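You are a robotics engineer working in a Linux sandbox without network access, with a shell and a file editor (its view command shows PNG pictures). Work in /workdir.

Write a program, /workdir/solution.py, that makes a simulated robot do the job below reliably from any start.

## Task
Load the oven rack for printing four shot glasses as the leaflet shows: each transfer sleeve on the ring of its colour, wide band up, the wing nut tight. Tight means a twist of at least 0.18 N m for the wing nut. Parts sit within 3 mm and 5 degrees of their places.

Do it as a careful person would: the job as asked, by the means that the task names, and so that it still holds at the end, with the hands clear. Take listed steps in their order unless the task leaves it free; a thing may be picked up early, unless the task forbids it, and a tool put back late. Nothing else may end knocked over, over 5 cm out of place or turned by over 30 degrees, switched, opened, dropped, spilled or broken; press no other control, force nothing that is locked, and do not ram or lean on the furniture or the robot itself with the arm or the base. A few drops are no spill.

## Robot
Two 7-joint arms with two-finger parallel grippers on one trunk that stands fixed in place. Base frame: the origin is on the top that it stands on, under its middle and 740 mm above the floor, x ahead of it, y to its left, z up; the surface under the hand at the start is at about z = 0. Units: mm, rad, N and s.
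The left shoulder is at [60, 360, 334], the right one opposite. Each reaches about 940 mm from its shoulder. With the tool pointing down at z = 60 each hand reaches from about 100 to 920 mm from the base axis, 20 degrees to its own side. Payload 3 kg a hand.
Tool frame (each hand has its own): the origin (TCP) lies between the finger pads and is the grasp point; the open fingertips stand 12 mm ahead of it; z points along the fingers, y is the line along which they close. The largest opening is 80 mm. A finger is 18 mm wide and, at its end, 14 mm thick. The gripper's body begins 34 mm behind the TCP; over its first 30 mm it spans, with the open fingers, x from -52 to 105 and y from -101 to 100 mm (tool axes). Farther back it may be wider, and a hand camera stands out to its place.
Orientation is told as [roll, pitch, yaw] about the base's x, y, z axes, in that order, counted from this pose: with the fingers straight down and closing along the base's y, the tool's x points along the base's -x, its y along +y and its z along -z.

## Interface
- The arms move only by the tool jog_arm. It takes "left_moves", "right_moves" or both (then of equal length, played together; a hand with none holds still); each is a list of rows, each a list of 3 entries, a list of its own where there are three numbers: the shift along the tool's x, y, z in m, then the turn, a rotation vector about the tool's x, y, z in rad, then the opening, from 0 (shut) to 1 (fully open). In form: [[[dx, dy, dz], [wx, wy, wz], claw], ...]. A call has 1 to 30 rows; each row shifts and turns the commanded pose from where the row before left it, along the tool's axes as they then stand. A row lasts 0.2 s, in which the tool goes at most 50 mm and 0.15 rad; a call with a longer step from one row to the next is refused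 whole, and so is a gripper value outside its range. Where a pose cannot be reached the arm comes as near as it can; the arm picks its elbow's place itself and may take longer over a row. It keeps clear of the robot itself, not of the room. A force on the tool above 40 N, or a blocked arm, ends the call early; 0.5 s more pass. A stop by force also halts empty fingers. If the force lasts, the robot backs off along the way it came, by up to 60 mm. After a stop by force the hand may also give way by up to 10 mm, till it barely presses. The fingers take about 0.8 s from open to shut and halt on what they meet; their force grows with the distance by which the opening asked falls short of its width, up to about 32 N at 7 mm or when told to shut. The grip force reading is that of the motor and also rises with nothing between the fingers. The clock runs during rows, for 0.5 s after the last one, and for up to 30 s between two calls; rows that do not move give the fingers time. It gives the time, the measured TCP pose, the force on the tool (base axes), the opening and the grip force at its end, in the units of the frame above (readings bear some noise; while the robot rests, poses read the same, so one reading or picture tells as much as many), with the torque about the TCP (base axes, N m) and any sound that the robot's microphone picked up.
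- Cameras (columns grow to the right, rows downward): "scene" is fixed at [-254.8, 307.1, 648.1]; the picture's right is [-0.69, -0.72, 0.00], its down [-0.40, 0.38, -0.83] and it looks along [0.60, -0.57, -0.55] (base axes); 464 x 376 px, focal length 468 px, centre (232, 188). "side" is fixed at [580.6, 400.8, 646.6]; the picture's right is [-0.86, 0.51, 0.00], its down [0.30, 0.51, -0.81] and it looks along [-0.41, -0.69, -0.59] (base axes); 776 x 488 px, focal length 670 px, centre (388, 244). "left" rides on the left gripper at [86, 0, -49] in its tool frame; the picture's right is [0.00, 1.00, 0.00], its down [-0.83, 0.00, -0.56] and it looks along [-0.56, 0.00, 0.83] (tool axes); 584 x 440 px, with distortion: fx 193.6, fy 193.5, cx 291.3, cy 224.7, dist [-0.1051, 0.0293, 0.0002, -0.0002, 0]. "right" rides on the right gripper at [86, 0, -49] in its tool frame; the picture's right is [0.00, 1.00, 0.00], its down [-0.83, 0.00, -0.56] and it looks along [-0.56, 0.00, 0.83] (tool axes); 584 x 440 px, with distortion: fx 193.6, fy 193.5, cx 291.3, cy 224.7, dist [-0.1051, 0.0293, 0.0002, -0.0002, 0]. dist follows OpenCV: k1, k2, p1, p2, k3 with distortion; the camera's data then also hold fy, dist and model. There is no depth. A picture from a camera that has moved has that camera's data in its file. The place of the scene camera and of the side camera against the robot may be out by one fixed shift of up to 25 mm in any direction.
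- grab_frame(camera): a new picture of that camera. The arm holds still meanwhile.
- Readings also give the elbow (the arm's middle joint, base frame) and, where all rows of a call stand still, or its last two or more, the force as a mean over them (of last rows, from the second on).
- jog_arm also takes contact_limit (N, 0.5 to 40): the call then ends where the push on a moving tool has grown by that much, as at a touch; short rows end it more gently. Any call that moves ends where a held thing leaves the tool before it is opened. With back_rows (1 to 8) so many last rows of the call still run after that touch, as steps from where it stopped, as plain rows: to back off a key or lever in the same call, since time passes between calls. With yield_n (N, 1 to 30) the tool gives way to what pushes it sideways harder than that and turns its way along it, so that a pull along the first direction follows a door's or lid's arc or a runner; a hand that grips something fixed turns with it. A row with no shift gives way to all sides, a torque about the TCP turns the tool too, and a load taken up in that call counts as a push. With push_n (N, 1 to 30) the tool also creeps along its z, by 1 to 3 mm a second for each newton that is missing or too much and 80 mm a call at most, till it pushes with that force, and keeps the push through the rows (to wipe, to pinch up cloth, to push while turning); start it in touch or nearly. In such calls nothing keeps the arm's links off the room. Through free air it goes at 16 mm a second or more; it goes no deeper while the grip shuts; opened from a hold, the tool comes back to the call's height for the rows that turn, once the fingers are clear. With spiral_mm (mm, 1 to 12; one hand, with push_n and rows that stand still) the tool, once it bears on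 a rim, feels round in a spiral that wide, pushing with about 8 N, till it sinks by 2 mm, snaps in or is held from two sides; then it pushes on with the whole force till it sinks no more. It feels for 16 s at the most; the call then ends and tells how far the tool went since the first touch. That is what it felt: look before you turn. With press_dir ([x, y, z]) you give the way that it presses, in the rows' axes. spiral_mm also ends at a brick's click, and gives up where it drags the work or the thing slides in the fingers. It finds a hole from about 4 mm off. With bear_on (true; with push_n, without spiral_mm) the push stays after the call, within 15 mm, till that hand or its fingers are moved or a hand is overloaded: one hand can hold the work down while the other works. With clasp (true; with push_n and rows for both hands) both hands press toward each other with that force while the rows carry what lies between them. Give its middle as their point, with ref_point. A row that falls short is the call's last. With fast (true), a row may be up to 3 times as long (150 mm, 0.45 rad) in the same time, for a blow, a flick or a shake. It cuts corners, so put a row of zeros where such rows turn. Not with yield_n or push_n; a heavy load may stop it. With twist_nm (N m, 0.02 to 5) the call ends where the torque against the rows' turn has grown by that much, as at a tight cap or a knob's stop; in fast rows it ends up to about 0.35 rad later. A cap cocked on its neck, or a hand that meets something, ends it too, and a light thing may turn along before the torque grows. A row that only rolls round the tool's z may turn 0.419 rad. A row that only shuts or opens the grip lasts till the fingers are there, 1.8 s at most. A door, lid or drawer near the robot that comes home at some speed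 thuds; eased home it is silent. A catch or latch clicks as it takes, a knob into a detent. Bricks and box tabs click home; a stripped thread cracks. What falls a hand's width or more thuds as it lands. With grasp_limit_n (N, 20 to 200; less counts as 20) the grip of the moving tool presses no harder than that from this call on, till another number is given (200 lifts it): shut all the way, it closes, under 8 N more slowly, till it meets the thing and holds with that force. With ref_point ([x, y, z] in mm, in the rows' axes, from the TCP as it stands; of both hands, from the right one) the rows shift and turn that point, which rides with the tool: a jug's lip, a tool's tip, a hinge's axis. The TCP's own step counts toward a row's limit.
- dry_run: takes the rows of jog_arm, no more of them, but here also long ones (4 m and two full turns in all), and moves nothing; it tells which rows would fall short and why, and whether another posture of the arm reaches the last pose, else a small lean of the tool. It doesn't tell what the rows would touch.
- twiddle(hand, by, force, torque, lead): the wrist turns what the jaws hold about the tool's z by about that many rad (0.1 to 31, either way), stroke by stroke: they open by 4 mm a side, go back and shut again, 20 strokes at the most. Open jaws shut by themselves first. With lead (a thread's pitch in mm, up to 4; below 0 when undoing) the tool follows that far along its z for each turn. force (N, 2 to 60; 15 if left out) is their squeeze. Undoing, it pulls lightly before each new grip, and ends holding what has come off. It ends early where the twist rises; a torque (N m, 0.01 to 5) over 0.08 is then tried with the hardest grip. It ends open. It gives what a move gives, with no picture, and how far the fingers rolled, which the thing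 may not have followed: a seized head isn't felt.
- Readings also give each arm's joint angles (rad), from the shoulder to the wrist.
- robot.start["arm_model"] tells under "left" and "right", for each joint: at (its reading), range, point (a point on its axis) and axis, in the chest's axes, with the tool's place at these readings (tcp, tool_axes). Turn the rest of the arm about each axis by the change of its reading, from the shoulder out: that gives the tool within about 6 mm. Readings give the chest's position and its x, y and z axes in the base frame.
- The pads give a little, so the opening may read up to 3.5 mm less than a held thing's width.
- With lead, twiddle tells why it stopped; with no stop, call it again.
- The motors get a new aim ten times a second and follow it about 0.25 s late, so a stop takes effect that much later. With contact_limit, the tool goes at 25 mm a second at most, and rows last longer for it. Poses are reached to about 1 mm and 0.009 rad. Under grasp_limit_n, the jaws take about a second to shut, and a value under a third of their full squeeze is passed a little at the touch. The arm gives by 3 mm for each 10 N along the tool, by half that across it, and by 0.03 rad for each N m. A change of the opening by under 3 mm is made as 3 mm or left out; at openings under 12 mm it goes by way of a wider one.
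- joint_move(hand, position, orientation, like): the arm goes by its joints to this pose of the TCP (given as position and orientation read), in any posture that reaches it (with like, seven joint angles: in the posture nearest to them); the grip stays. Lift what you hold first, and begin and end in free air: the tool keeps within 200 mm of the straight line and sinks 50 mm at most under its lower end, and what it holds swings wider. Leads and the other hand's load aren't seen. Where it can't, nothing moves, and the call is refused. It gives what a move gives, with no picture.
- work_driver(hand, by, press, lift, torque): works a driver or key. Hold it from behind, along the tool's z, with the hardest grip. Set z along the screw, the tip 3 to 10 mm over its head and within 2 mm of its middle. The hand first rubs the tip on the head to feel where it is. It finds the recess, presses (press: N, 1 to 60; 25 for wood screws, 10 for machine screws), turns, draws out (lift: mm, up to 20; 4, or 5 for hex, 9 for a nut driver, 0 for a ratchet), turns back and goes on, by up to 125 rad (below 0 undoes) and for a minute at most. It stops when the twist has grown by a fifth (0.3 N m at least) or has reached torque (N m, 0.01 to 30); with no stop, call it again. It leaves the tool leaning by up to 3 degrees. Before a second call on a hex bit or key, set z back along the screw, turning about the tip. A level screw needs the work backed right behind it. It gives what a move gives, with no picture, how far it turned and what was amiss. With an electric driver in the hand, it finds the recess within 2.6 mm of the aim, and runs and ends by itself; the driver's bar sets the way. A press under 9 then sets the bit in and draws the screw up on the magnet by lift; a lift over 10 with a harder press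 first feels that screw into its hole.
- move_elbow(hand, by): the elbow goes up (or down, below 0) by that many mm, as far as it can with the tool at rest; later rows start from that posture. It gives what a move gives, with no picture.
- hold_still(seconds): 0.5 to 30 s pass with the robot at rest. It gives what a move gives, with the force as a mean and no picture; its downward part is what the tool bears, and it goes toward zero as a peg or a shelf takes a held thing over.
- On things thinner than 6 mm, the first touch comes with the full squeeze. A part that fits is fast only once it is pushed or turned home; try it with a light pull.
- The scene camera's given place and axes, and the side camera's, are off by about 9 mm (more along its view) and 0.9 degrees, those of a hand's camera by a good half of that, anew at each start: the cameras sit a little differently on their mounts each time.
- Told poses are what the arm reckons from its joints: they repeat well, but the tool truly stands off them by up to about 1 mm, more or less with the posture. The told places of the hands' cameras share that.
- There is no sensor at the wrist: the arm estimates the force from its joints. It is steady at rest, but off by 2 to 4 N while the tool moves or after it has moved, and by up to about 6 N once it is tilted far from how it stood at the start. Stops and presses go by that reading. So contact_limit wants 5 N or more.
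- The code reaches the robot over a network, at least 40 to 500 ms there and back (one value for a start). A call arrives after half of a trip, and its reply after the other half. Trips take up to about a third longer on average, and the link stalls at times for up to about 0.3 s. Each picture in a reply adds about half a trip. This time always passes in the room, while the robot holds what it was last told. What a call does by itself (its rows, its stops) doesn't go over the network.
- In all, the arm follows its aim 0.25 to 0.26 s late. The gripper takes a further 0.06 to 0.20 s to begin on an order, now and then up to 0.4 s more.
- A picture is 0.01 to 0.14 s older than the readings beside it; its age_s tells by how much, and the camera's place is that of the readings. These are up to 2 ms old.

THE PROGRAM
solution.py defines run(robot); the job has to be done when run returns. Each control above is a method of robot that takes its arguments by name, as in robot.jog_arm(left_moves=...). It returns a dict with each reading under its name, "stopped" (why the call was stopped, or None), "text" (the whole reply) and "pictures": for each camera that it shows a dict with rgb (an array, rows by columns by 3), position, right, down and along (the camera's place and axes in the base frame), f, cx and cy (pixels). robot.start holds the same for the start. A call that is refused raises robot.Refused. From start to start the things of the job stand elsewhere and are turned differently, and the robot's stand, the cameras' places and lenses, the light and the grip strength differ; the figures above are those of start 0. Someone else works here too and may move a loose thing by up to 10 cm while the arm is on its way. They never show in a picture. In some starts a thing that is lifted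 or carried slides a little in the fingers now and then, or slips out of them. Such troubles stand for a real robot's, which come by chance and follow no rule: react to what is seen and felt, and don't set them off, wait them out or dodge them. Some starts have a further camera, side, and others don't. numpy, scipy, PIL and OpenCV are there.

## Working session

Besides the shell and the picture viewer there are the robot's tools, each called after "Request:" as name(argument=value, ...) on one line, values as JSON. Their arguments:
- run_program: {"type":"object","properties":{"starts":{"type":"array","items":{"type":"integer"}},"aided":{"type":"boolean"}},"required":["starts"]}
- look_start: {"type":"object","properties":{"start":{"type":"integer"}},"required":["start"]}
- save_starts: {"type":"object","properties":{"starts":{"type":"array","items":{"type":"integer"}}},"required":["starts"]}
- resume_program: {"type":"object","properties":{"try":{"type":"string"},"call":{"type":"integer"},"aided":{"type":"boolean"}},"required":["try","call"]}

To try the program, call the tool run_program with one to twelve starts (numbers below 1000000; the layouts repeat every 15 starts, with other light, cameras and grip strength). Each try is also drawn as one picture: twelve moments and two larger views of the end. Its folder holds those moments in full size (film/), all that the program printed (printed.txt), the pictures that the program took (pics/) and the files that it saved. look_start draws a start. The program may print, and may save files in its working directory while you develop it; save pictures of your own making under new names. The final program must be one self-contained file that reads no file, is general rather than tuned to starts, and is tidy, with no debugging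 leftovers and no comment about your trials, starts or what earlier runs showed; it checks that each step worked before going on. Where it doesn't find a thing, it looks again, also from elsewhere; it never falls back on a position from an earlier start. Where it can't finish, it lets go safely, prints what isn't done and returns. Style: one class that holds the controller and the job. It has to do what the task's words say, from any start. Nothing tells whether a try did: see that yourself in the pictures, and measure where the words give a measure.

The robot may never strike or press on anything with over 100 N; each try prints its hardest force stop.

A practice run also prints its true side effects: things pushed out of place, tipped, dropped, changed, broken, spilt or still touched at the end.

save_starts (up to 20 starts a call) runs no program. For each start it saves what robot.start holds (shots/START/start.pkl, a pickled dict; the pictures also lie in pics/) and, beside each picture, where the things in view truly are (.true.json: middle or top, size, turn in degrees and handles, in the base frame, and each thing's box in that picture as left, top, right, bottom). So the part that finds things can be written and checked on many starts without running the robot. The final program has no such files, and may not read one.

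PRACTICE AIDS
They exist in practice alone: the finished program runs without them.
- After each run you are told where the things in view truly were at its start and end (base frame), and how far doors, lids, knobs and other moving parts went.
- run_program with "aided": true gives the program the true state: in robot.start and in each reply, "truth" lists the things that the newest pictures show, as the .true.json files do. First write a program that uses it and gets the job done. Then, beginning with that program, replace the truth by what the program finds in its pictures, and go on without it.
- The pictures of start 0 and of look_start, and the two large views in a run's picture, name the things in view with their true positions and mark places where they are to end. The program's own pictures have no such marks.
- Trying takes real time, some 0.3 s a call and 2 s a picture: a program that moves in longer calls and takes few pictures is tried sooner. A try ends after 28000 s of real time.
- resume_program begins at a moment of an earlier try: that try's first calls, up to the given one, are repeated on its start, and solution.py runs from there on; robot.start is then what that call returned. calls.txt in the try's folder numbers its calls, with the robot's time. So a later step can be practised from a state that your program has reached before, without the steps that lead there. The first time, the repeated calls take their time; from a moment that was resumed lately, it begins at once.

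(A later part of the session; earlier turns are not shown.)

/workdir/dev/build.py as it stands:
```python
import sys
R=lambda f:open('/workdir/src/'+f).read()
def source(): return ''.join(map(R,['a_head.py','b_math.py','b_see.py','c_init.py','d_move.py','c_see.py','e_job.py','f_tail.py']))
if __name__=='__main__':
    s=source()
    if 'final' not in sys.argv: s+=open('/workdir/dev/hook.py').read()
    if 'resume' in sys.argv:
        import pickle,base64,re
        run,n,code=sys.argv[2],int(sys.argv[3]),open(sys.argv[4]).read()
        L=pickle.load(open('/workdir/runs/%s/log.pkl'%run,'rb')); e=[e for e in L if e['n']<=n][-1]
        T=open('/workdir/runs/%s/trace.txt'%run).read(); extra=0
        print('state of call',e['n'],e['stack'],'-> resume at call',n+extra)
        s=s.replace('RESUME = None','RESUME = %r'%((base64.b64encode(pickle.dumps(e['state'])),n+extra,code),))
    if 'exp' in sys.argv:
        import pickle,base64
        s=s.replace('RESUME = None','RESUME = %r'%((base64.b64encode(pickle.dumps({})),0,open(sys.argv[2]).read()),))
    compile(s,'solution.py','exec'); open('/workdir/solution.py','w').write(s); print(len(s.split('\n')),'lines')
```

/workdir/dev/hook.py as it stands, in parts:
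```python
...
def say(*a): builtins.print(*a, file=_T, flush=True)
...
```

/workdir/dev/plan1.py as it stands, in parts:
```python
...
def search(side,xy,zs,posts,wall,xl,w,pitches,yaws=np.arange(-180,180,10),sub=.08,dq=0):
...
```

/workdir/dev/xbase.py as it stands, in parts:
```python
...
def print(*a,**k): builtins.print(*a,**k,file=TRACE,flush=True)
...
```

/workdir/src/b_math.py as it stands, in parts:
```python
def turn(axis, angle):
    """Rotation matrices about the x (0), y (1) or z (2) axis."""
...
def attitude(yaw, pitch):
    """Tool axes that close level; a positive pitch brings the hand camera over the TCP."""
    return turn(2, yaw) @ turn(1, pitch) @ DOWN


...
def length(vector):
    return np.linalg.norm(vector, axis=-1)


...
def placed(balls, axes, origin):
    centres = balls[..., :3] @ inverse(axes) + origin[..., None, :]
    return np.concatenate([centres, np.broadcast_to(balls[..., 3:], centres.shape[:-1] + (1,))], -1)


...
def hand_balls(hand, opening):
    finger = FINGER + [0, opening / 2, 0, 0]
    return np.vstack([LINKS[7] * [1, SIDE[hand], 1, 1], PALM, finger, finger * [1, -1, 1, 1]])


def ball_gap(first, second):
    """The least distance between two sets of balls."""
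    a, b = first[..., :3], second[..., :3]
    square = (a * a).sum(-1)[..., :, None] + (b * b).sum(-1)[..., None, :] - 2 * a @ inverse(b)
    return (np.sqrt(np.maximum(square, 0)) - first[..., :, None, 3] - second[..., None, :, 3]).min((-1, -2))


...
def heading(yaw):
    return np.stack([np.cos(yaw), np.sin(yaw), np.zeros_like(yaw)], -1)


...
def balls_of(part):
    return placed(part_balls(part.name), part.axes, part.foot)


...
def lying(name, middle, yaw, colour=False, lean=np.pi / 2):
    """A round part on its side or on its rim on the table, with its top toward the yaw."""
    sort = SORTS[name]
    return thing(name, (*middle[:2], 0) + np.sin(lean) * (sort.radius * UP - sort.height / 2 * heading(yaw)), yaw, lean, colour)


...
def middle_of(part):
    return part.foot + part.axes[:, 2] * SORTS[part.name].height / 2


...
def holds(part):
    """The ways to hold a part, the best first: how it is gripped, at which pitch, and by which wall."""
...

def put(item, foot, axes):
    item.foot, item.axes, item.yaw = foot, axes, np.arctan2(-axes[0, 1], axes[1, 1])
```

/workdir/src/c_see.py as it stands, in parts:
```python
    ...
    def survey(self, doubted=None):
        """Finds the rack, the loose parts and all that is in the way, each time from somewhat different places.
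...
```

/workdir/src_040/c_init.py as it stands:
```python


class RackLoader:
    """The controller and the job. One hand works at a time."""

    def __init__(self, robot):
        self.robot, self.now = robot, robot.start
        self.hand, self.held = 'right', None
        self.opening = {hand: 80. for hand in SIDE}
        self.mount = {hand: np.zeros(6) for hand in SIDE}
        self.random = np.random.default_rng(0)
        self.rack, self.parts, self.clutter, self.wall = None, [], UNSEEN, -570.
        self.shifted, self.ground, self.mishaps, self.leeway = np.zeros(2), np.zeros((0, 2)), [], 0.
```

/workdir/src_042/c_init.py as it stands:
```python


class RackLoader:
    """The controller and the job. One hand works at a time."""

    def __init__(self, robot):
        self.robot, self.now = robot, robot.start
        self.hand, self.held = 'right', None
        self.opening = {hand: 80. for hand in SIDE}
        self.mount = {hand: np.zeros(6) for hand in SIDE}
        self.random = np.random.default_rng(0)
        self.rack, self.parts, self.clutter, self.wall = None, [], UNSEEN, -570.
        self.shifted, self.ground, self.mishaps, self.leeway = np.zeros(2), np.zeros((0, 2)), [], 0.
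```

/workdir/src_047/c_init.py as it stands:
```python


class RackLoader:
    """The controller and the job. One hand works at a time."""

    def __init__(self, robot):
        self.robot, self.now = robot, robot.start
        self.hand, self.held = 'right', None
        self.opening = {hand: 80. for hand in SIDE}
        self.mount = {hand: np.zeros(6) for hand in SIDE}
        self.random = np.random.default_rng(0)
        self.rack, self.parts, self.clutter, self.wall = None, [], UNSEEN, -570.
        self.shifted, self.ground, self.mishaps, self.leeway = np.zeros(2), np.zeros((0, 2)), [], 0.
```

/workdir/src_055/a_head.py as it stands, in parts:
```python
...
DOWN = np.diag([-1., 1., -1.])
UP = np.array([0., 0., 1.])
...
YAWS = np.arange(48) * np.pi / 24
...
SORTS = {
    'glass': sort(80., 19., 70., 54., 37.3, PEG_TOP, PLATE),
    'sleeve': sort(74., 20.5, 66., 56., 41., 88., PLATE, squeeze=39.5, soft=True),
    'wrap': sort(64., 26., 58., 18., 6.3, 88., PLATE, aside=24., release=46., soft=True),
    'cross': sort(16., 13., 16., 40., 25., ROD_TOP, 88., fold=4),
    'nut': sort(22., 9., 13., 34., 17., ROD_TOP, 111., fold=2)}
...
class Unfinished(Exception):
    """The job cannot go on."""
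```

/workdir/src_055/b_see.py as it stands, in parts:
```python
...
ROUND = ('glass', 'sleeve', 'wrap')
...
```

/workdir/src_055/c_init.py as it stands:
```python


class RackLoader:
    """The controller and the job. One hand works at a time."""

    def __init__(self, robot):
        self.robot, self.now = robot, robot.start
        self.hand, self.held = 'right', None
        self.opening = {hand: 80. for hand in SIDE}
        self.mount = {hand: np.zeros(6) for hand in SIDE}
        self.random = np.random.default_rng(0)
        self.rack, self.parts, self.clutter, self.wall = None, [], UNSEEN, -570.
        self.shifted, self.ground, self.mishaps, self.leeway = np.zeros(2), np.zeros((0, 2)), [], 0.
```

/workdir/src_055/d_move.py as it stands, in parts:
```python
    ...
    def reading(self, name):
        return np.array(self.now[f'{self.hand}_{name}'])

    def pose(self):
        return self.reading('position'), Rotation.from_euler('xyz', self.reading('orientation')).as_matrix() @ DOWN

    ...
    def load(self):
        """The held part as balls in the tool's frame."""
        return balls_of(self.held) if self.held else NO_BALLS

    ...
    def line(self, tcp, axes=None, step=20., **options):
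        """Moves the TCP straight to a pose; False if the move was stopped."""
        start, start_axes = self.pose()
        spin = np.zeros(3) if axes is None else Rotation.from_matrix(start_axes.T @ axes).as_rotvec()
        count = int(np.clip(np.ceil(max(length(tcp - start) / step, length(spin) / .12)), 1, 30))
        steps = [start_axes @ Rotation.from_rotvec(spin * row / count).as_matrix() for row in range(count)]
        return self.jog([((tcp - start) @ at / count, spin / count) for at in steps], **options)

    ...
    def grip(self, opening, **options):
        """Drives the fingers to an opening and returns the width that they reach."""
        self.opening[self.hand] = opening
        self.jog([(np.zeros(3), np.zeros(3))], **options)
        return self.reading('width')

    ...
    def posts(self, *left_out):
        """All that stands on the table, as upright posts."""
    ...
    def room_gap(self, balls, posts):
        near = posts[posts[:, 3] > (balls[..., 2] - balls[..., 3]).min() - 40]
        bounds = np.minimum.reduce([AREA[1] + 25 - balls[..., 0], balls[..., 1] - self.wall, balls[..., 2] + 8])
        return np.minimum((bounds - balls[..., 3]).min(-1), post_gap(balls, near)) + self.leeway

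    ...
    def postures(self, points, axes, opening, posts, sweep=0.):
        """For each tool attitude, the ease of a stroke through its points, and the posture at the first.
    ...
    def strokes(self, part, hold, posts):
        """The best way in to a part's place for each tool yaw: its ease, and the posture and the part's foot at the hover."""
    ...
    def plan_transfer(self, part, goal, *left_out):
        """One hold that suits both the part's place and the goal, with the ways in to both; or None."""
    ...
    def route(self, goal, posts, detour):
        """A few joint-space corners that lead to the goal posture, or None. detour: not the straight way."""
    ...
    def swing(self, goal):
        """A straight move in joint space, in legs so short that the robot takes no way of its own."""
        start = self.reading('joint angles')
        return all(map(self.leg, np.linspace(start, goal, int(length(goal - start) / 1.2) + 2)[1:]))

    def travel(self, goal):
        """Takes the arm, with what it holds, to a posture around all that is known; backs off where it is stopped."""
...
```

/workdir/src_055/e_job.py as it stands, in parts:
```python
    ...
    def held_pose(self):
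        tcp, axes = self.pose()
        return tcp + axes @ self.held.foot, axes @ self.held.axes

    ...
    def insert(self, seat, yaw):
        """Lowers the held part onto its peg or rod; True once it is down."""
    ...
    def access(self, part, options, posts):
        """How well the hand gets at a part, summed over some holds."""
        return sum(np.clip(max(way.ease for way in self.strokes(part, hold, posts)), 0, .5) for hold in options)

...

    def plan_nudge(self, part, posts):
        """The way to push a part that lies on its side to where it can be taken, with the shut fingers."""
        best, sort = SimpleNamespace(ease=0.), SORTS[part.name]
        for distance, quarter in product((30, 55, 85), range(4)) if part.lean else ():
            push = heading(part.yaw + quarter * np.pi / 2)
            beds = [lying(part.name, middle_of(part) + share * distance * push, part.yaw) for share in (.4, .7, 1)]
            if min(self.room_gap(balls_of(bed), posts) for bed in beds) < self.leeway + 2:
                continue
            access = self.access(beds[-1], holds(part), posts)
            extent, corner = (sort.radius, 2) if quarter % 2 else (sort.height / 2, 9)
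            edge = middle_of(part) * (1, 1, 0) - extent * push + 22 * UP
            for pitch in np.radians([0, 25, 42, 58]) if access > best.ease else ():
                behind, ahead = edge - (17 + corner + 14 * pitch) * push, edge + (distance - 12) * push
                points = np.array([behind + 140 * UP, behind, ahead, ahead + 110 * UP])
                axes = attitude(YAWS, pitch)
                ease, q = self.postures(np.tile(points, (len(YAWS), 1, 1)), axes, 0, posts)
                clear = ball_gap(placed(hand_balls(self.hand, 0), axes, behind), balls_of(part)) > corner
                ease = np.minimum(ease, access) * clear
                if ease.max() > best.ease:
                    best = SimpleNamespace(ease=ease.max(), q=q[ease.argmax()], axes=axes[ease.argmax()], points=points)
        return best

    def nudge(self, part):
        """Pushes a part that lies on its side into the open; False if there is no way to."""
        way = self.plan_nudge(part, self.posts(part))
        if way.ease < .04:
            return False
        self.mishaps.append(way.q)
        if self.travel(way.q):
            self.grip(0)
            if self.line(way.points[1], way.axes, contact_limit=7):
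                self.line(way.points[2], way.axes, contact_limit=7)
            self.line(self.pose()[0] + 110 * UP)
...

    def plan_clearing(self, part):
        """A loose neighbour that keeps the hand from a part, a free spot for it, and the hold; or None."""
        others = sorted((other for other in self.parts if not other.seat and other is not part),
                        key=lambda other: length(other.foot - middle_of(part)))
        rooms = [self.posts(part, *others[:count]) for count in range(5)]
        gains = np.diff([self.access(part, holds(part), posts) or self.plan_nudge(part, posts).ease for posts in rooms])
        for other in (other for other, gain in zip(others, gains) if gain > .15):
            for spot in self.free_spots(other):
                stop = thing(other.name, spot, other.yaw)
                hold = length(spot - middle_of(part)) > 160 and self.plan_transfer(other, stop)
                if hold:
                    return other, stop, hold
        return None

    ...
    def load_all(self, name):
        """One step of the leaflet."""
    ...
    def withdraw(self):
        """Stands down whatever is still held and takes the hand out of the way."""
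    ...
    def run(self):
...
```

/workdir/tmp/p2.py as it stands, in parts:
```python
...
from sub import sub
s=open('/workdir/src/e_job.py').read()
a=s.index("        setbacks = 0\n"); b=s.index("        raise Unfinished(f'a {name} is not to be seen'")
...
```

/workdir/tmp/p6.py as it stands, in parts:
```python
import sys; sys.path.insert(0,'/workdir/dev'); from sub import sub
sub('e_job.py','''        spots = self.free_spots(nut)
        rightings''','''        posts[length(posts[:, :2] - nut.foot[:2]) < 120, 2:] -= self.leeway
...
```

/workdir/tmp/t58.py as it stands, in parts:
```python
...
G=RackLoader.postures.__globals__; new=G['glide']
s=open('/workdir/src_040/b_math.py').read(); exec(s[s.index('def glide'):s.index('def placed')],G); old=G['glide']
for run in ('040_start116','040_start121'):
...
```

View /tmp/t.png

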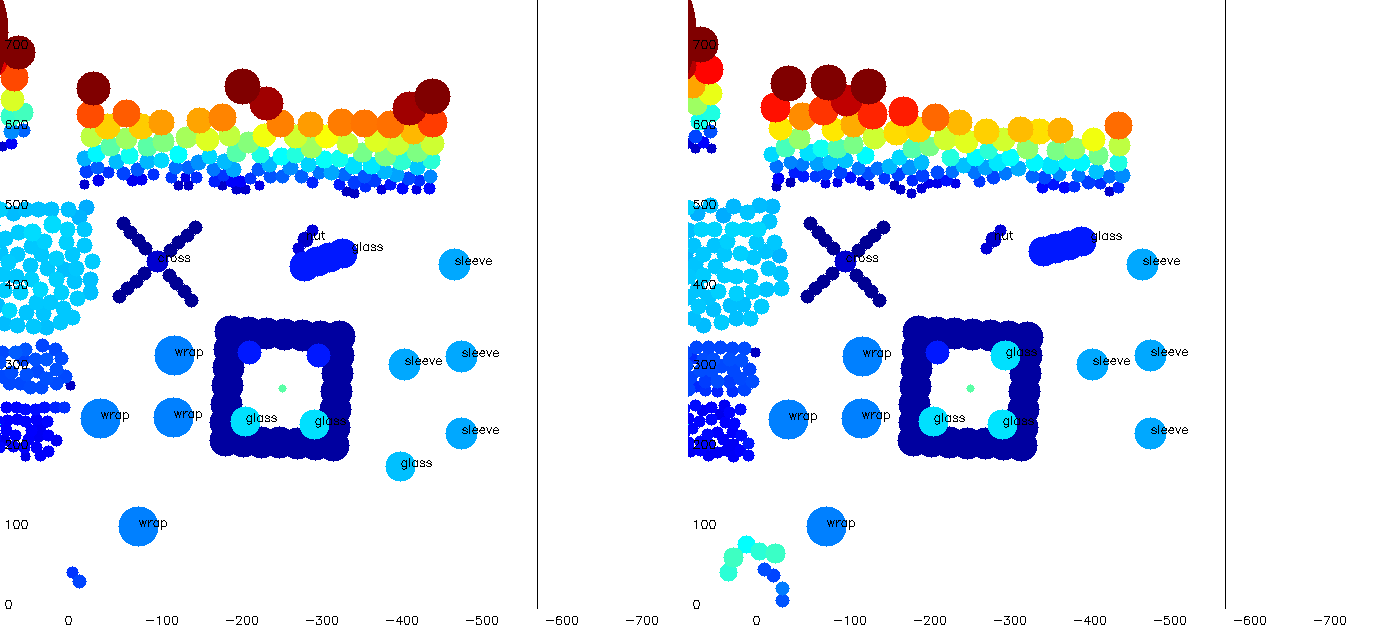

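```bash
cd /workdir && cat > /tmp/f.py <<'E'
exec(open('/workdir/dev/st.py').read())
S=pickle.load(open('/tmp/st197.pkl','rb'))
for state,now in S:
    x=RackLoader.__new__(RackLoader); vars(x).update(state); x.now=now; x.leeway=0.
    part=[p for p in x.parts if p.lean][0]; posts=x.posts(part)
    print(part.foot,np.degrees(part.yaw),middle_of(part))
    for skew in (0,15,-15,30,-30,42,-42):
        bed=lying(part.name,middle_of(part),part.yaw+np.radians(skew))
        row=[]
        for pitch in (56,68,78,90,105,124,-56,-68,-78,-90,-105,-124):
            sort=SimpleNamespace(**{**vars(SORTS['glass']),'hold':40.,'opening':78.})
            hold=SimpleNamespace(sort=sort,pitch=np.radians(pitch),side=0,rank=0)
            row.append(max(w.ease for w in x.strokes(bed,hold,posts)))
        print(skew,'gap %.0f'%x.room_gap(balls_of(bed),posts),np.array(row),'access',x.access(bed,holds(bed),posts))
E
python /tmp/f.py
```

```text
[ 446.61 -358.84   19.59] 108.44758834715195 [ 433.95 -320.9    19.48]
0 gap -3 [-1. -1. -1. -1. -1. -1. -1. -1. -1. -1. -1. -1.] access 0.0
15 gap 2 [-1. -1. -1. -1. -1. -1. -1. -1. -1. -1. -1. -1.] access 0.0
-15 gap -8 [-1. -1. -1. -1. -1. -1. -1. -1. -1. -1. -1. -1.] access 0.0
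30 gap 3 [-1. -1. -1. -1. -1. -1. -1. -1. -1. -1. -1. -1.] access 0.0
-30 gap -13 [-1.   -1.   -1.   -0.07  0.21  0.   -1.   -1.   -1.   -0.05  0.22  0.02] access 2.0
42 gap 0 [-1. -1. -1. -1. -1. -1. -1. -1. -1. -1. -1. -1.] access 1.5046921281137648
-42 gap -15 [-1.   -1.   -0.1   0.45  1.2   0.7  -1.   -1.   -0.05  0.49  1.22  0.79] access 2.5
[ 460.6  -423.07   19.  ] 104.35405042740956 [ 450.68 -384.32   19.  ]
0 gap 8 [-1. -1. -1. -1. -1. -1. -1. -1. -1. -1. -1. -1.] access 0.0
15 gap 8 [ 0.37  0.36 -0.03 -1.   -1.   -1.    0.34  0.34 -0.06 -1.   -1.   -1.  ] access 2.2186222709176957
-15 gap 8 [-1. -1. -1. -1. -1. -1. -1. -1. -1. -1. -1. -1.] access 0.0
30 gap 8 [ 0.06  1.33  1.07  0.46 -1.   -1.    0.99  1.18  1.02  0.41 -1.   -1.  ] access 4.0
-30 gap 8 [-1. -1. -1. -1. -1. -1. -1. -1. -1. -1. -1. -1.] access 0.0
42 gap 8 [-1.    1.07  1.33  0.16 -1.   -1.    1.07  0.52  0.42 -1.   -1.   -1.  ] access 1.1717072636942218
-42 gap 8 [-1. -1. -1. -1. -1. -1. -1. -1. -1. -1. -1. -1.] access 0.0
```

```bash
cd /workdir && cat > /tmp/p.py <<'E'
import sys; sys.path.insert(0,'/workdir/dev'); from sub import sub
s=open('/workdir/src/e_job.py').read()
a=s.index('    def plan_nudge'); b=s.index('    def plan_clearing')
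s=s[:a]+'''    def plan_nudge(self, part, posts):
        """The way to swivel or push a fallen part to where it can be taken."""
        best = SimpleNamespace(ease=0.)
        for beds, ways in [*swivels(part), *pushes(part)] if part.lean else ():
            if best.ease > .5 or min(self.room_gap(balls_of(bed), posts) for bed in beds) < self.leeway + 2:
                continue
            access = self.access(beds[-1], holds(part), posts)
            for way in ways if access > best.ease else ():
                points = np.array([way.start + 140 * UP, way.start, way.end, way.end + 110 * UP])
                ease, q = self.postures(np.tile(points, (len(way.axes), 1, 1)), way.axes, way.opening, posts)
                gap = ball_gap(placed(hand_balls(self.hand, way.opening), way.axes, way.start), balls_of(part))
                ease = np.minimum(ease, access) * (gap > way.margin)
                if ease.max() > best.ease:
                    best, way.ease, way.q, way.axes = way, ease.max(), q[ease.argmax()], way.axes[ease.argmax()]
        return best

    def nudge(self, part):
        """Gets a fallen part into the open without lifting it; False if there is no way to."""
        way = self.plan_nudge(part, self.posts(part))
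        if way.ease < .04:
            return False
        self.mishaps.append(way.q)
        if self.travel(way.q):
            self.grip(way.opening)
            if self.line(way.start, way.axes, contact_limit=7):
                self.line(way.end, way.axes, contact_limit=7)
                self.grip(min(way.opening, 2 * SORTS[part.name].radius - 2))
                self.grip(way.opening)
            self.line(self.pose()[0] + 110 * UP)
        return True

'''+s[b:]
open('/workdir/src/e_job.py','w').write(s)
sub('e_job.py','''        gains = np.diff([self.access(part, holds(part), posts) or self.plan_nudge(part, posts).ease for posts in rooms])
''','''        gains = np.diff([self.access(part, holds(part), posts) or min(self.plan_nudge(part, posts).ease, .3) for posts in rooms])
''','''                hold = length(spot - middle_of(part)) > 160 and self.plan_transfer(other, stop)
''','''                away = length(spot - middle_of(part)) > max(160, length(other.foot - middle_of(part)) + 40)
                hold = away and self.plan_transfer(other, stop)
''')
sub('b_math.py','''def put(item, foot, axes):''','''def swivels(part):
    """Turns of a fallen part by fingers that shut on it at a slant: where it lies meanwhile, and the tool's ways."""
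    for skew, share in product(np.radians([22, -22, 38, -38]), (.5, .25, .75)):
        pivot = part.foot + share * SORTS[part.name].height * part.axes[:, 2]
        beds = [lying(part.name, pivot + turn(2, spin) @ (middle_of(part) - pivot), part.yaw + spin) for spin in (skew / 2, skew)]
        yield beds, [SimpleNamespace(start=pivot + 4 * UP, end=pivot + 4 * UP, opening=79., margin=2,
                                     axes=attitude(part.yaw + skew + np.array([0, np.pi]), pitch))
                     for pitch in np.radians([0, 18, -18, 34, -34])]


def pushes(part):
    """Pushes of a fallen part with the shut fingers: where it lies meanwhile, and the tool's ways."""
    sort = SORTS[part.name]
    for distance, quarter in product((30, 55, 85), range(4)):
        push = heading(part.yaw + quarter * np.pi / 2)
        extent, corner = (sort.radius, 2) if quarter % 2 else (sort.height / 2, 9)
        edge = middle_of(part) * (1, 1, 0) - extent * push + 22 * UP
        beds = [lying(part.name, middle_of(part) + share * distance * push, part.yaw) for share in (.4, .7, 1)]
        yield beds, [SimpleNamespace(start=edge - (17 + corner + 14 * pitch) * push, end=edge + (distance - 12) * push,
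                                     opening=0., margin=corner, axes=attitude(YAWS, pitch))
                     for pitch in np.radians([0, 25, 42, 58])]


def put(item, foot, axes):''')
E
python /tmp/p.py; cat > /tmp/f.py <<'E'
exec(open('/workdir/dev/st.py').read())
S=pickle.load(open('/tmp/st197.pkl','rb'))
for state,now in S:
    x=RackLoader.__new__(RackLoader); vars(x).update(state); x.now=now
    part=[p for p in x.parts if p.lean][0]; posts=x.posts(part)
    for x.leeway in (0.,2.,4.):
        t=time.time(); w=x.plan_nudge(part,posts); print(x.leeway,{k:v for k,v in vars(w).items() if k not in('q','axes')},w.ease and np.degrees(Rotation.from_matrix(w.axes@DOWN).as_euler('xyz')),time.time()-t)
        t=time.time(); c=x.plan_clearing(part); print('  clearing',c and (c[0].name,c[0].foot,c[1].foot),time.time()-t,flush=True)
E
python /tmp/f.py
```

```text
0.0 {'start': array([ 413.07, -258.29,   22.  ]), 'end': array([ 434.9 , -323.74,   22.  ]), 'opening': 0.0, 'margin': 9, 'ease': np.float64(0.05905357433117776)} [ 0.  0. 45.] 2.1644673347473145
  clearing None 21.378823280334473
2.0 {'start': array([ 413.07, -258.29,   22.  ]), 'end': array([ 434.9 , -323.74,   22.  ]), 'opening': 0.0, 'margin': 9, 'ease': np.float64(0.4655419370043381)} [ 0.  0. 45.] 2.5250751972198486
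  clearing None 24.464306592941284
4.0 {'start': array([ 411.13, -252.49,   22.  ]), 'end': array([ 434.9 , -323.74,   22.  ]), 'opening': 0.0, 'margin': 9, 'ease': np.float64(1.0781548415959608)} [ 0. 25. 30.] 2.3215115070343018
  clearing None 22.229342460632324
0.0 {'start': array([ 450.68, -384.32,   23.  ]), 'end': array([ 450.68, -384.32,   23.  ]), 'opening': 79.0, 'margin': 2, 'ease': np.float64(0.9677745920719443)} [  0.    34.   126.35] 0.24985146522521973
  clearing None 1.8813798427581787
2.0 {'start': array([ 450.68, -384.32,   23.  ]), 'end': array([ 450.68, -384.32,   23.  ]), 'opening': 79.0, 'margin': 2, 'ease': np.float64(1.2177745920719443)} [  0.    34.   126.35] 0.23048043251037598
  clearing None 1.8650736808776855
4.0 {'start': array([ 450.68, -384.32,   23.  ]), 'end': array([ 450.68, -384.32,   23.  ]), 'opening': 79.0, 'margin': 2, 'ease': np.float64(1.2431493860782918)} [  0.    34.   126.35] 0.21695590019226074
  clearing None 0.9475195407867432
```

```bash
cd /workdir && cat > /tmp/p.py <<'E'
import sys; sys.path.insert(0,'/workdir/dev'); from sub import sub
sub('e_job.py','''        best = SimpleNamespace(ease=0.)
''','''        best, least = SimpleNamespace(ease=0.), min(self.leeway + 2, self.room_gap(balls_of(part), posts) - .5)
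''','''for bed in beds) < self.leeway + 2:''','''for bed in beds) < least:''')
E
python /tmp/p.py; python /tmp/f.py | cut -c1-250; sed -n 357,364p runs/057_start197/trace.txt | cut -c1-120; cat > /tmp/r.txt <<'E'
x.held=None; x.opening['right']=54.
x.survey('glass'); x.load_all('glass'); x.withdraw()
E
python dev/build.py resume 057_start197 165 /tmp/r.txt
```

```text
0.0 {'start': array([ 413.07, -258.29,   22.  ]), 'end': array([ 434.9 , -323.74,   22.  ]), 'opening': 0.0, 'margin': 9, 'ease': np.float64(0.05905357433117776)} [ 0.  0. 45.] 5.356060981750488
  clearing None 24.47297692298889
2.0 {'start': array([ 413.07, -258.29,   22.  ]), 'end': array([ 434.9 , -323.74,   22.  ]), 'opening': 0.0, 'margin': 9, 'ease': np.float64(0.4655419370043381)} [ 0.  0. 45.] 6.897150278091431
  clearing None 28.225380659103394
4.0 {'start': array([ 427.62, -301.92,   23.42]), 'end': array([ 427.62, -301.92,   23.42]), 'opening': 79.0, 'margin': 2, 'ease': np.float64(1.17540401560514)} [  0.     0.   130.45] 0.647026777267456
  clearing None 22.746050596237183
0.0 {'start': array([ 450.68, -384.32,   23.  ]), 'end': array([ 450.68, -384.32,   23.  ]), 'opening': 79.0, 'margin': 2, 'ease': np.float64(0.9677745920719443)} [  0.    34.   126.35] 0.24930167198181152
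  clearing None 1.8288323879241943
2.0 {'start': array([ 450.68, -384.32,   23.  ]), 'end': array([ 450.68, -384.32,   23.  ]), 'opening': 79.0, 'margin': 2, 'ease': np.float64(1.2177745920719443)} [  0.    34.   126.35] 0.2450242042541504
  clearing None 1.8237578868865967
4.0 {'start': array([ 450.68, -384.32,   23.  ]), 'end': array([ 450.68, -384.32,   23.  ]), 'opening': 79.0, 'margin': 2, 'ease': np.float64(1.2431493860782918)} [  0.    34.   126.35] 0.22849750518798828
  clearing None 0.9352903366088867
      #164 jog_a r t273 [383.5, -379.6, 154.0] [0, 34, 67] F [-0.5, -0.9, 1.1] Tz 0.11 w 0.0 33.0  STOP stopped in row 4
   < fetch  = False (6s)
      #165 jog_a r t274 [383.6, -379.5, 154.0] [0, 34, 67] F [-0.6, -1.1, 1.2] Tz 0.09 w 54.2 0.1   
  < transfer  = False (7s)
 < load_next glass = False (7s)
 > survey glass
      JM extra -0.0 cpu 0.0 dq 0.68 off 0.05
      #166 joint r t276 [422.3, -437.4, 384.0] [0, 5, 0] F [-0.7, -0.2, -0.3] Tz -0.09 w 54.2 0.1 q [-0.8, -0.6, 0.5, 2.
state of call 159 ['load_all', 'load_next', 'transfer', 'fetch', 'sight'] -> resume at call 165
1749 lines
```

Request:
resume_program(try="057_start197", call=165)

```text
start 197: the program ran to its end; ended at 789 s after 239 calls; force stops 0; side effects: none; picture: runs/058_start197/film.png
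truly, at the start (base frame, mm): oven rack middle [239.0, -287.0, 59.0], turned -90.0 degrees; white shot glass middle [177.0, -419.0, 40.0], turned -105.0 degrees; sunrise transfer sleeve middle [303.0, -422.0, 37.0], turned -103.0 degrees; silicone wrap middle [237.0, -137.0, 32.0], turned -86.0 degrees; white shot glass middle [381.0, -329.0, 40.0], turned -99.0 degrees; flower transfer sleeve middle [218.0, -494.0, 37.0], turned -66.0 degrees; silicone wrap middle [101.0, -93.0, 32.0], turned -77.0 degrees; white shot glass middle [460.0, -367.0, 40.0], turned -110.0 degrees; mountain transfer sleeve middle [429.0, -486.0, 37.0], turned -58.0 degrees; silicone wrap middle [314.0, -138.0, 32.0], turned -77.0 degrees; white shot glass middle [371.0, -405.0, 40.0], turned -124.0 degrees; wave transfer sleeve middle [315.0, -494.0, 37.0], turned -20.0 degrees; silicone wrap middle [235.0, -46.0, 32.0], turned -90.0 degrees; hold-down cross middle [431.0, -116.0, 8.0], turned -93.0 degrees; wing nut middle [445.0, -304.0, 11.0], turned -2.0 degrees; shipping label middle [412.0, 35.0, 75.0], turned -90.0 degrees
truly, at the end (base frame, mm): oven rack middle [273.0, -271.0, 59.0], turned -93.0 degrees; white shot glass middle [314.0, -316.0, 48.0], turned -92.0 degrees; sunrise transfer sleeve middle [303.0, -422.0, 37.0], turned -103.0 degrees; silicone wrap middle [237.0, -137.0, 32.0], turned -86.0 degrees; white shot glass middle [232.0, -226.0, 48.0], turned -118.0 degrees; flower transfer sleeve middle [218.0, -494.0, 37.0], turned -66.0 degrees; silicone wrap middle [101.0, -93.0, 32.0], turned -77.0 degrees; white shot glass middle [229.0, -312.0, 48.0], turned 90.0 degrees; mountain transfer sleeve middle [429.0, -486.0, 37.0], turned -58.0 degrees; silicone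 wrap middle [314.0, -138.0, 32.0], turned -77.0 degrees; white shot glass middle [318.0, -230.0, 48.0], turned -109.0 degrees; wave transfer sleeve middle [315.0, -494.0, 37.0], turned -20.0 degrees; silicone wrap middle [235.0, -46.0, 32.0], turned -90.0 degrees; hold-down cross middle [431.0, -116.0, 8.0], turned -93.0 degrees; wing nut middle [460.0, -301.0, 11.0], turned -39.0 degrees
```

```bash
cd /workdir && grep -v "JM extra\|< refit\|joint r\|pic \[" runs/058_start197/trace.txt | grep -B0 "spot_fallen\|> transfer\|< transfer\|< relay\|nudge <glass.*True\|< plan_clearing\|< fetch\|< deliver\|STOP" | grep -v "< plan_nudge" | cut -c1-200 | head -40; grep -v "JM extra\|< refit\|joint r\|pic \[" runs/058_start197/trace.txt | grep -B7 "< nudge.*True" | cut -c1-170 | tail -18
```

```text
 < spot_fallen [18] glass = [<glass [ 446.54 -358.82   19.78] y109 tilt90.3>] (28s)
--
  > transfer <glass [ 177.05 -421.11    0.  ] y-0 q0.87> <glass [ 315.08 -317.72    8.99] y-3 @green> {sort={height=80.00 radius=19.00 hold=70.00 opening=54.00 width=37.30 entry=38.00 seat=8.00 aside=
--
   < fetch  = True (11s)
--
   < deliver  = True (12s)
  < transfer  = True (23s)
--
   < relay  = None
--
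   < plan_clearing  = None (23s)
--
   < relay  = None
--
   < plan_clearing  = None (7s)
--
  < nudge <glass [ 446.54 -358.82   19.78] y109 tilt90.3> = True (16s)
--
  < spot_fallen [17] glass = [<glass [ 456.64 -398.53   19.  ] y106 tilt90.0>] (29s)
--
   < relay  = None
--
   < plan_clearing  = None
--
  < nudge <glass [ 456.64 -398.53   19.  ] y106 tilt90.0> = True (8s)
--
  < spot_fallen [17] glass = [<glass [ 473.2  -386.47   19.  ] y127 tilt90.0>] (28s)
--
   < relay  = [<glass [ 410.   -254.64   19.  ] y60 tilt90.0> {sort={height=80.00 radius=19.00 hold=40.00 opening=54.00 width=37.30 entry=38.00 seat=8.00 aside=0.00 squeeze=0.00 release=8.00 fold=48 s
--
  > transfer <glass [ 473.2  -386.47   19.  ] y127 tilt90.0> <glass [ 410.   -254.64   19.  ] y60 tilt90.0> {sort={height=80.00 radius=19.00 hold=40.00 opening=54.00 width=37.30 entry=38.00 seat=8.00 
--
   < fetch  = True (14s)
--
      #342 jog_a r t686 [429.4, -219.0, 23.5] [0, 16, 60] F [0.6, -0.4, 0.9] Tz 0.14 w 37.2 43.2 {'contact_limit': 6} STOP stopped in row 2 (right hand): the force on the tool changed by as much as wa
--
   < deliver  = True (8s)
  < transfer  = True (22s)
--
   < plan_nudge <glass [ 446.54 -358.82   19.78] y109 tilt90.3> arr(418, 4) = {start=[ 412.89 -258.3    22.  ] end=[ 426.86 -300.03   22.  ] opening=0.00 margin=9 axes=ar
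      #235 jog_a r t432 [413.2, -258.5, 162.1] [0, 0, 53] F [0.4, -1.0, 0.4] Tz -0.13 w 0.0 22.1   
      #236 jog_a r t438 [413.1, -258.7, 22.2] [0, 0, 53] F [0.5, -0.3, 0.2] Tz -0.09 w 0.0 21.5 {'contact_limit': 7}  
      #237 jog_a r t441 [426.5, -300.2, 22.3] [0, 0, 52] F [0.3, 1.1, 1.5] Tz -0.12 w 0.0 22.4 {'contact_limit': 7}  
      #238 jog_a r t442 [426.6, -300.4, 22.3] [0, 0, 52] F [-0.1, 1.2, 2.3] Tz -0.12 w 0.0 21.6   
      #239 jog_a r t443 [426.6, -300.3, 22.2] [0, 0, 52] F [-0.2, 1.0, 2.1] Tz -0.12 w 0.0 22.4   
      #240 jog_a r t444 [425.2, -299.1, 131.7] [0, 1, 52] F [-0.2, -0.1, 1.5] Tz 0.05 w 0.0 22.0   
  < nudge <glass [ 446.54 -358.82   19.78] y109 tilt90.3> = True (16s)
--
   < plan_nudge <glass [ 456.64 -398.53   19.  ] y106 tilt90.0> arr(424, 4) = {start=[ 445.53 -360.1    23.  ] end=[ 445.53 -360.1    23.  ] opening=79.00 margin=2 axes=a
      #281 jog_a r t539 [445.2, -359.7, 162.9] [0, -18, -52] F [0.3, -1.5, 0.7] Tz 0.0 w 79.4 0.1   
      #282 jog_a r t546 [445.4, -360.4, 22.9] [0, -18, -52] F [-0.8, -1.4, 1.8] Tz 0.1 w 79.4 0.1 {'contact_limit': 7}  
      #283 jog_a r t546 [446.1, -359.6, 22.6] [0, -18, -52] F [-0.5, -1.6, 1.4] Tz 0.15 w 79.4 0.1 {'contact_limit': 7}  
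      #284 jog_a r t548 [446.0, -359.9, 22.6] [0, -18, -52] F [-0.4, -1.4, 1.5] Tz 0.15 w 36.5 18.1   
      #285 jog_a r t549 [446.0, -359.8, 23.8] [0, -18, -52] F [-0.6, -1.8, 1.0] Tz 0.18 w 78.7 0.1   
      #286 jog_a r t551 [445.4, -359.8, 133.3] [0, -18, -52] F [0.5, -1.4, 1.5] Tz 0.17 w 78.7 0.0   
  < nudge <glass [ 456.64 -398.53   19.  ] y106 tilt90.0> = True (8s)
```

```bash
cd /workdir && cat dev/drop.txt; cat > /tmp/g.py <<'E'
import re,glob
for f in sorted(glob.glob('/workdir/runs/0*/trace.txt')):
    T=open(f).read().split('\n'); name=None; ctx=None
    if 'start' not in f: continue
    for l in T:
        m=re.search(r'> (fetch|deliver|insert|rescue) ?<?(\w+)?',l)
        if m:
            ctx=m.group(1)
            if ctx=='fetch': name=m.group(2)
        if 'held thing left' in l:
            m=re.search(r'#(\d+) (\w+) . t(\d+) (\[.*?\])',l); print(f.split('/')[-2],name,ctx,m.group(2),m.group(4))
E
python /tmp/g.py | column -c 200 | head -50
```

```text
import os
rng = np.random.default_rng(int.from_bytes(os.urandom(4), 'little'))
x.held = None; x.grip(40)
home = HOME
for trial in range(6):
    for n in range(9):
        x.survey('nut')
        nut = next((p for p in x.parts if p.name == 'nut'), None)
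        if nut is None: say('STEP lost'); n = 99; break
        plan = None if nut.lean else x.plan_transfer(nut, x.goal('nut', 'rod'))
        if plan and x.fetch(nut, plan): break
        for x.leeway in (0., 2., 4.):
            if plan or x.rescue(nut): break
        x.leeway = 0.
    else:
        say('STEP FAILED', trial); break
    if n == 99: break
    say('STEP recovered', trial, 'after', n, 'rescues')
    for _ in range(30):
        p = home + (x.rack.foot - home) * rng.uniform(0, .3) + np.r_[rng.normal(0, 25, 2), 0]; p[2] = 165
        axes = attitude(YAWS, 0) @ turn(1, rng.uniform(-.9, .2)) @ turn(0, rng.normal(0, .25))
        ease, q = x.postures(np.tile(p, (len(YAWS), 1, 1)), axes, 34, x.posts())
        if ease.max() > .6 and x.off_rack(p) > 45: break
    x.travel(q[rng.choice(np.nonzero(ease > .5)[0])]); x.held = None; x.grip(40); say('STEP drop', p)bash: column: command not found
Exception ignored on flushing sys.stdout:
BrokenPipeError: [Errno 32] Broken pipe
```

```bash
cd /workdir && python /tmp/g.py | sed 's/_start/ /' | awk '$1>=40' | head -50
```

```text
040 114 glass fetch jog_a [229.9, -507.2, 171.8]
040 118 glass fetch jog_a [230.5, -533.4, 99.4]
040 120 glass deliver joint [345.2, -445.2, 283.4]
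045 142 glass fetch jog_a [241.1, -439.5, 165.3]
046 152 wrap fetch jog_a [210.9, -123.1, 31.1]
047 167 nut deliver joint [424.6, -228.2, 165.5]
049 167 nut rescue joint [417.1, -158.5, 155.6]
049 167 nut rescue jog_a [413.6, -285.5, 46.0]
049 167 nut rescue jog_a [418.2, -289.2, 45.0]
050 167 nut fetch jog_a [437.2, -437.3, 168.7]
050 167 nut rescue jog_a [381.8, -392.0, 116.1]
050 167 nut fetch jog_a [309.6, -414.6, 41.6]
050 167 nut rescue jog_a [414.2, -442.5, 114.0]
050 167 nut rescue joint [316.0, -486.5, 151.5]
050 167 nut rescue jog_a [422.9, -404.3, 124.8]
051 161 nut rescue jog_a [477.8, -484.4, 57.5]
051 161 nut rescue jog_a [478.0, -485.5, 22.5]
051 161 nut rescue jog_a [478.0, -483.5, 56.6]
051 161 nut rescue jog_a [397.3, -521.7, 19.7]
051 161 nut rescue jog_a [399.4, -570.4, 21.0]
051 161 nut rescue jog_a [397.8, -570.3, 56.8]
051 161 nut rescue jog_a [403.4, -579.8, 21.8]
051 161 nut rescue jog_a [402.2, -579.9, 65.1]
051 161 nut rescue jog_a [356.5, -565.2, 57.3]
051 161 nut rescue jog_a [384.8, -557.5, 18.7]
054 170 sleeve fetch jog_a [171.6, -628.0, 95.4]
054 172 nut deliver joint [428.9, -287.7, 167.5]
054 173 glass fetch jog_a [200.0, -529.2, 99.3]
054 173 nut fetch jog_a [430.8, -351.0, 109.0]
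054 173 nut fetch jog_a [433.6, -350.3, 42.4]
054 175 nut fetch jog_a [465.6, -377.4, 42.5]
054 175 nut rescue jog_a [399.5, -566.2, 66.6]
054 175 nut rescue joint [446.6, -565.9, 170.5]
054 177 glass fetch jog_a [408.0, -510.3, 179.4]
054 177 sleeve deliver joint [490.3, -420.7, 222.6]
054 177 nut fetch jog_a [447.0, -331.3, 117.4]
054 177 nut rescue joint [473.5, -504.3, 214.1]
054 178 glass fetch jog_a [315.8, -537.4, 149.3]
055 182 glass fetch jog_a [398.9, -358.8, 161.6]
055 182 sleeve deliver joint [435.9, -391.2, 233.1]
055 190 wrap fetch jog_a [239.9, -204.7, 143.0]
057 197 glass fetch jog_a [384.3, -334.2, 103.4]
057 197 glass fetch jog_a [383.3, -328.7, 98.5]
057 197 glass fetch jog_a [383.5, -379.6, 154.0]
057 200 nut fetch jog_a [457.2, -343.2, 42.3]
057 203 sleeve deliver joint [227.0, -548.4, 208.1]
```

```bash
cd /workdir && cat > dev/drops.txt <<'E'
import os
rng = np.random.default_rng(int.from_bytes(os.urandom(4), 'little'))
todo = {name: rng.integers(4) for name in ROUND}; todo['cross'] = 0
plain = x.travel
def travel(goal):
    if x.held and x.held.name in todo and not x.held.lean:
        name = x.held.name; todo[name] -= 1
        if todo[name] < 0:
            del todo[name]
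            way = x.route(goal, x.posts(), False); q = x.reading('joint angles')
            if way:
                d = way[0] - q; x.swing(q + d * min(1, rng.uniform(0, 1.) / length(d)) * rng.uniform(.2, .8))
            say('STEP drop', name, x.held_pose()[0], 'tilt %.0f' % np.degrees(np.arccos(x.held_pose()[1][2, 2])))
            x.grip(x.held.sort.opening)
            return False
    return plain(goal)
x.travel = travel
def stop(): raise Unfinished('practice ends')
load = x.load_all
def load_all(name):
    if name == 'nut': stop()
    load(name); say('STEP loaded', name)
x.load_all = load_all
x.run()
E
python dev/build.py exp dev/drops.txt
```

```text
1749 lines
```

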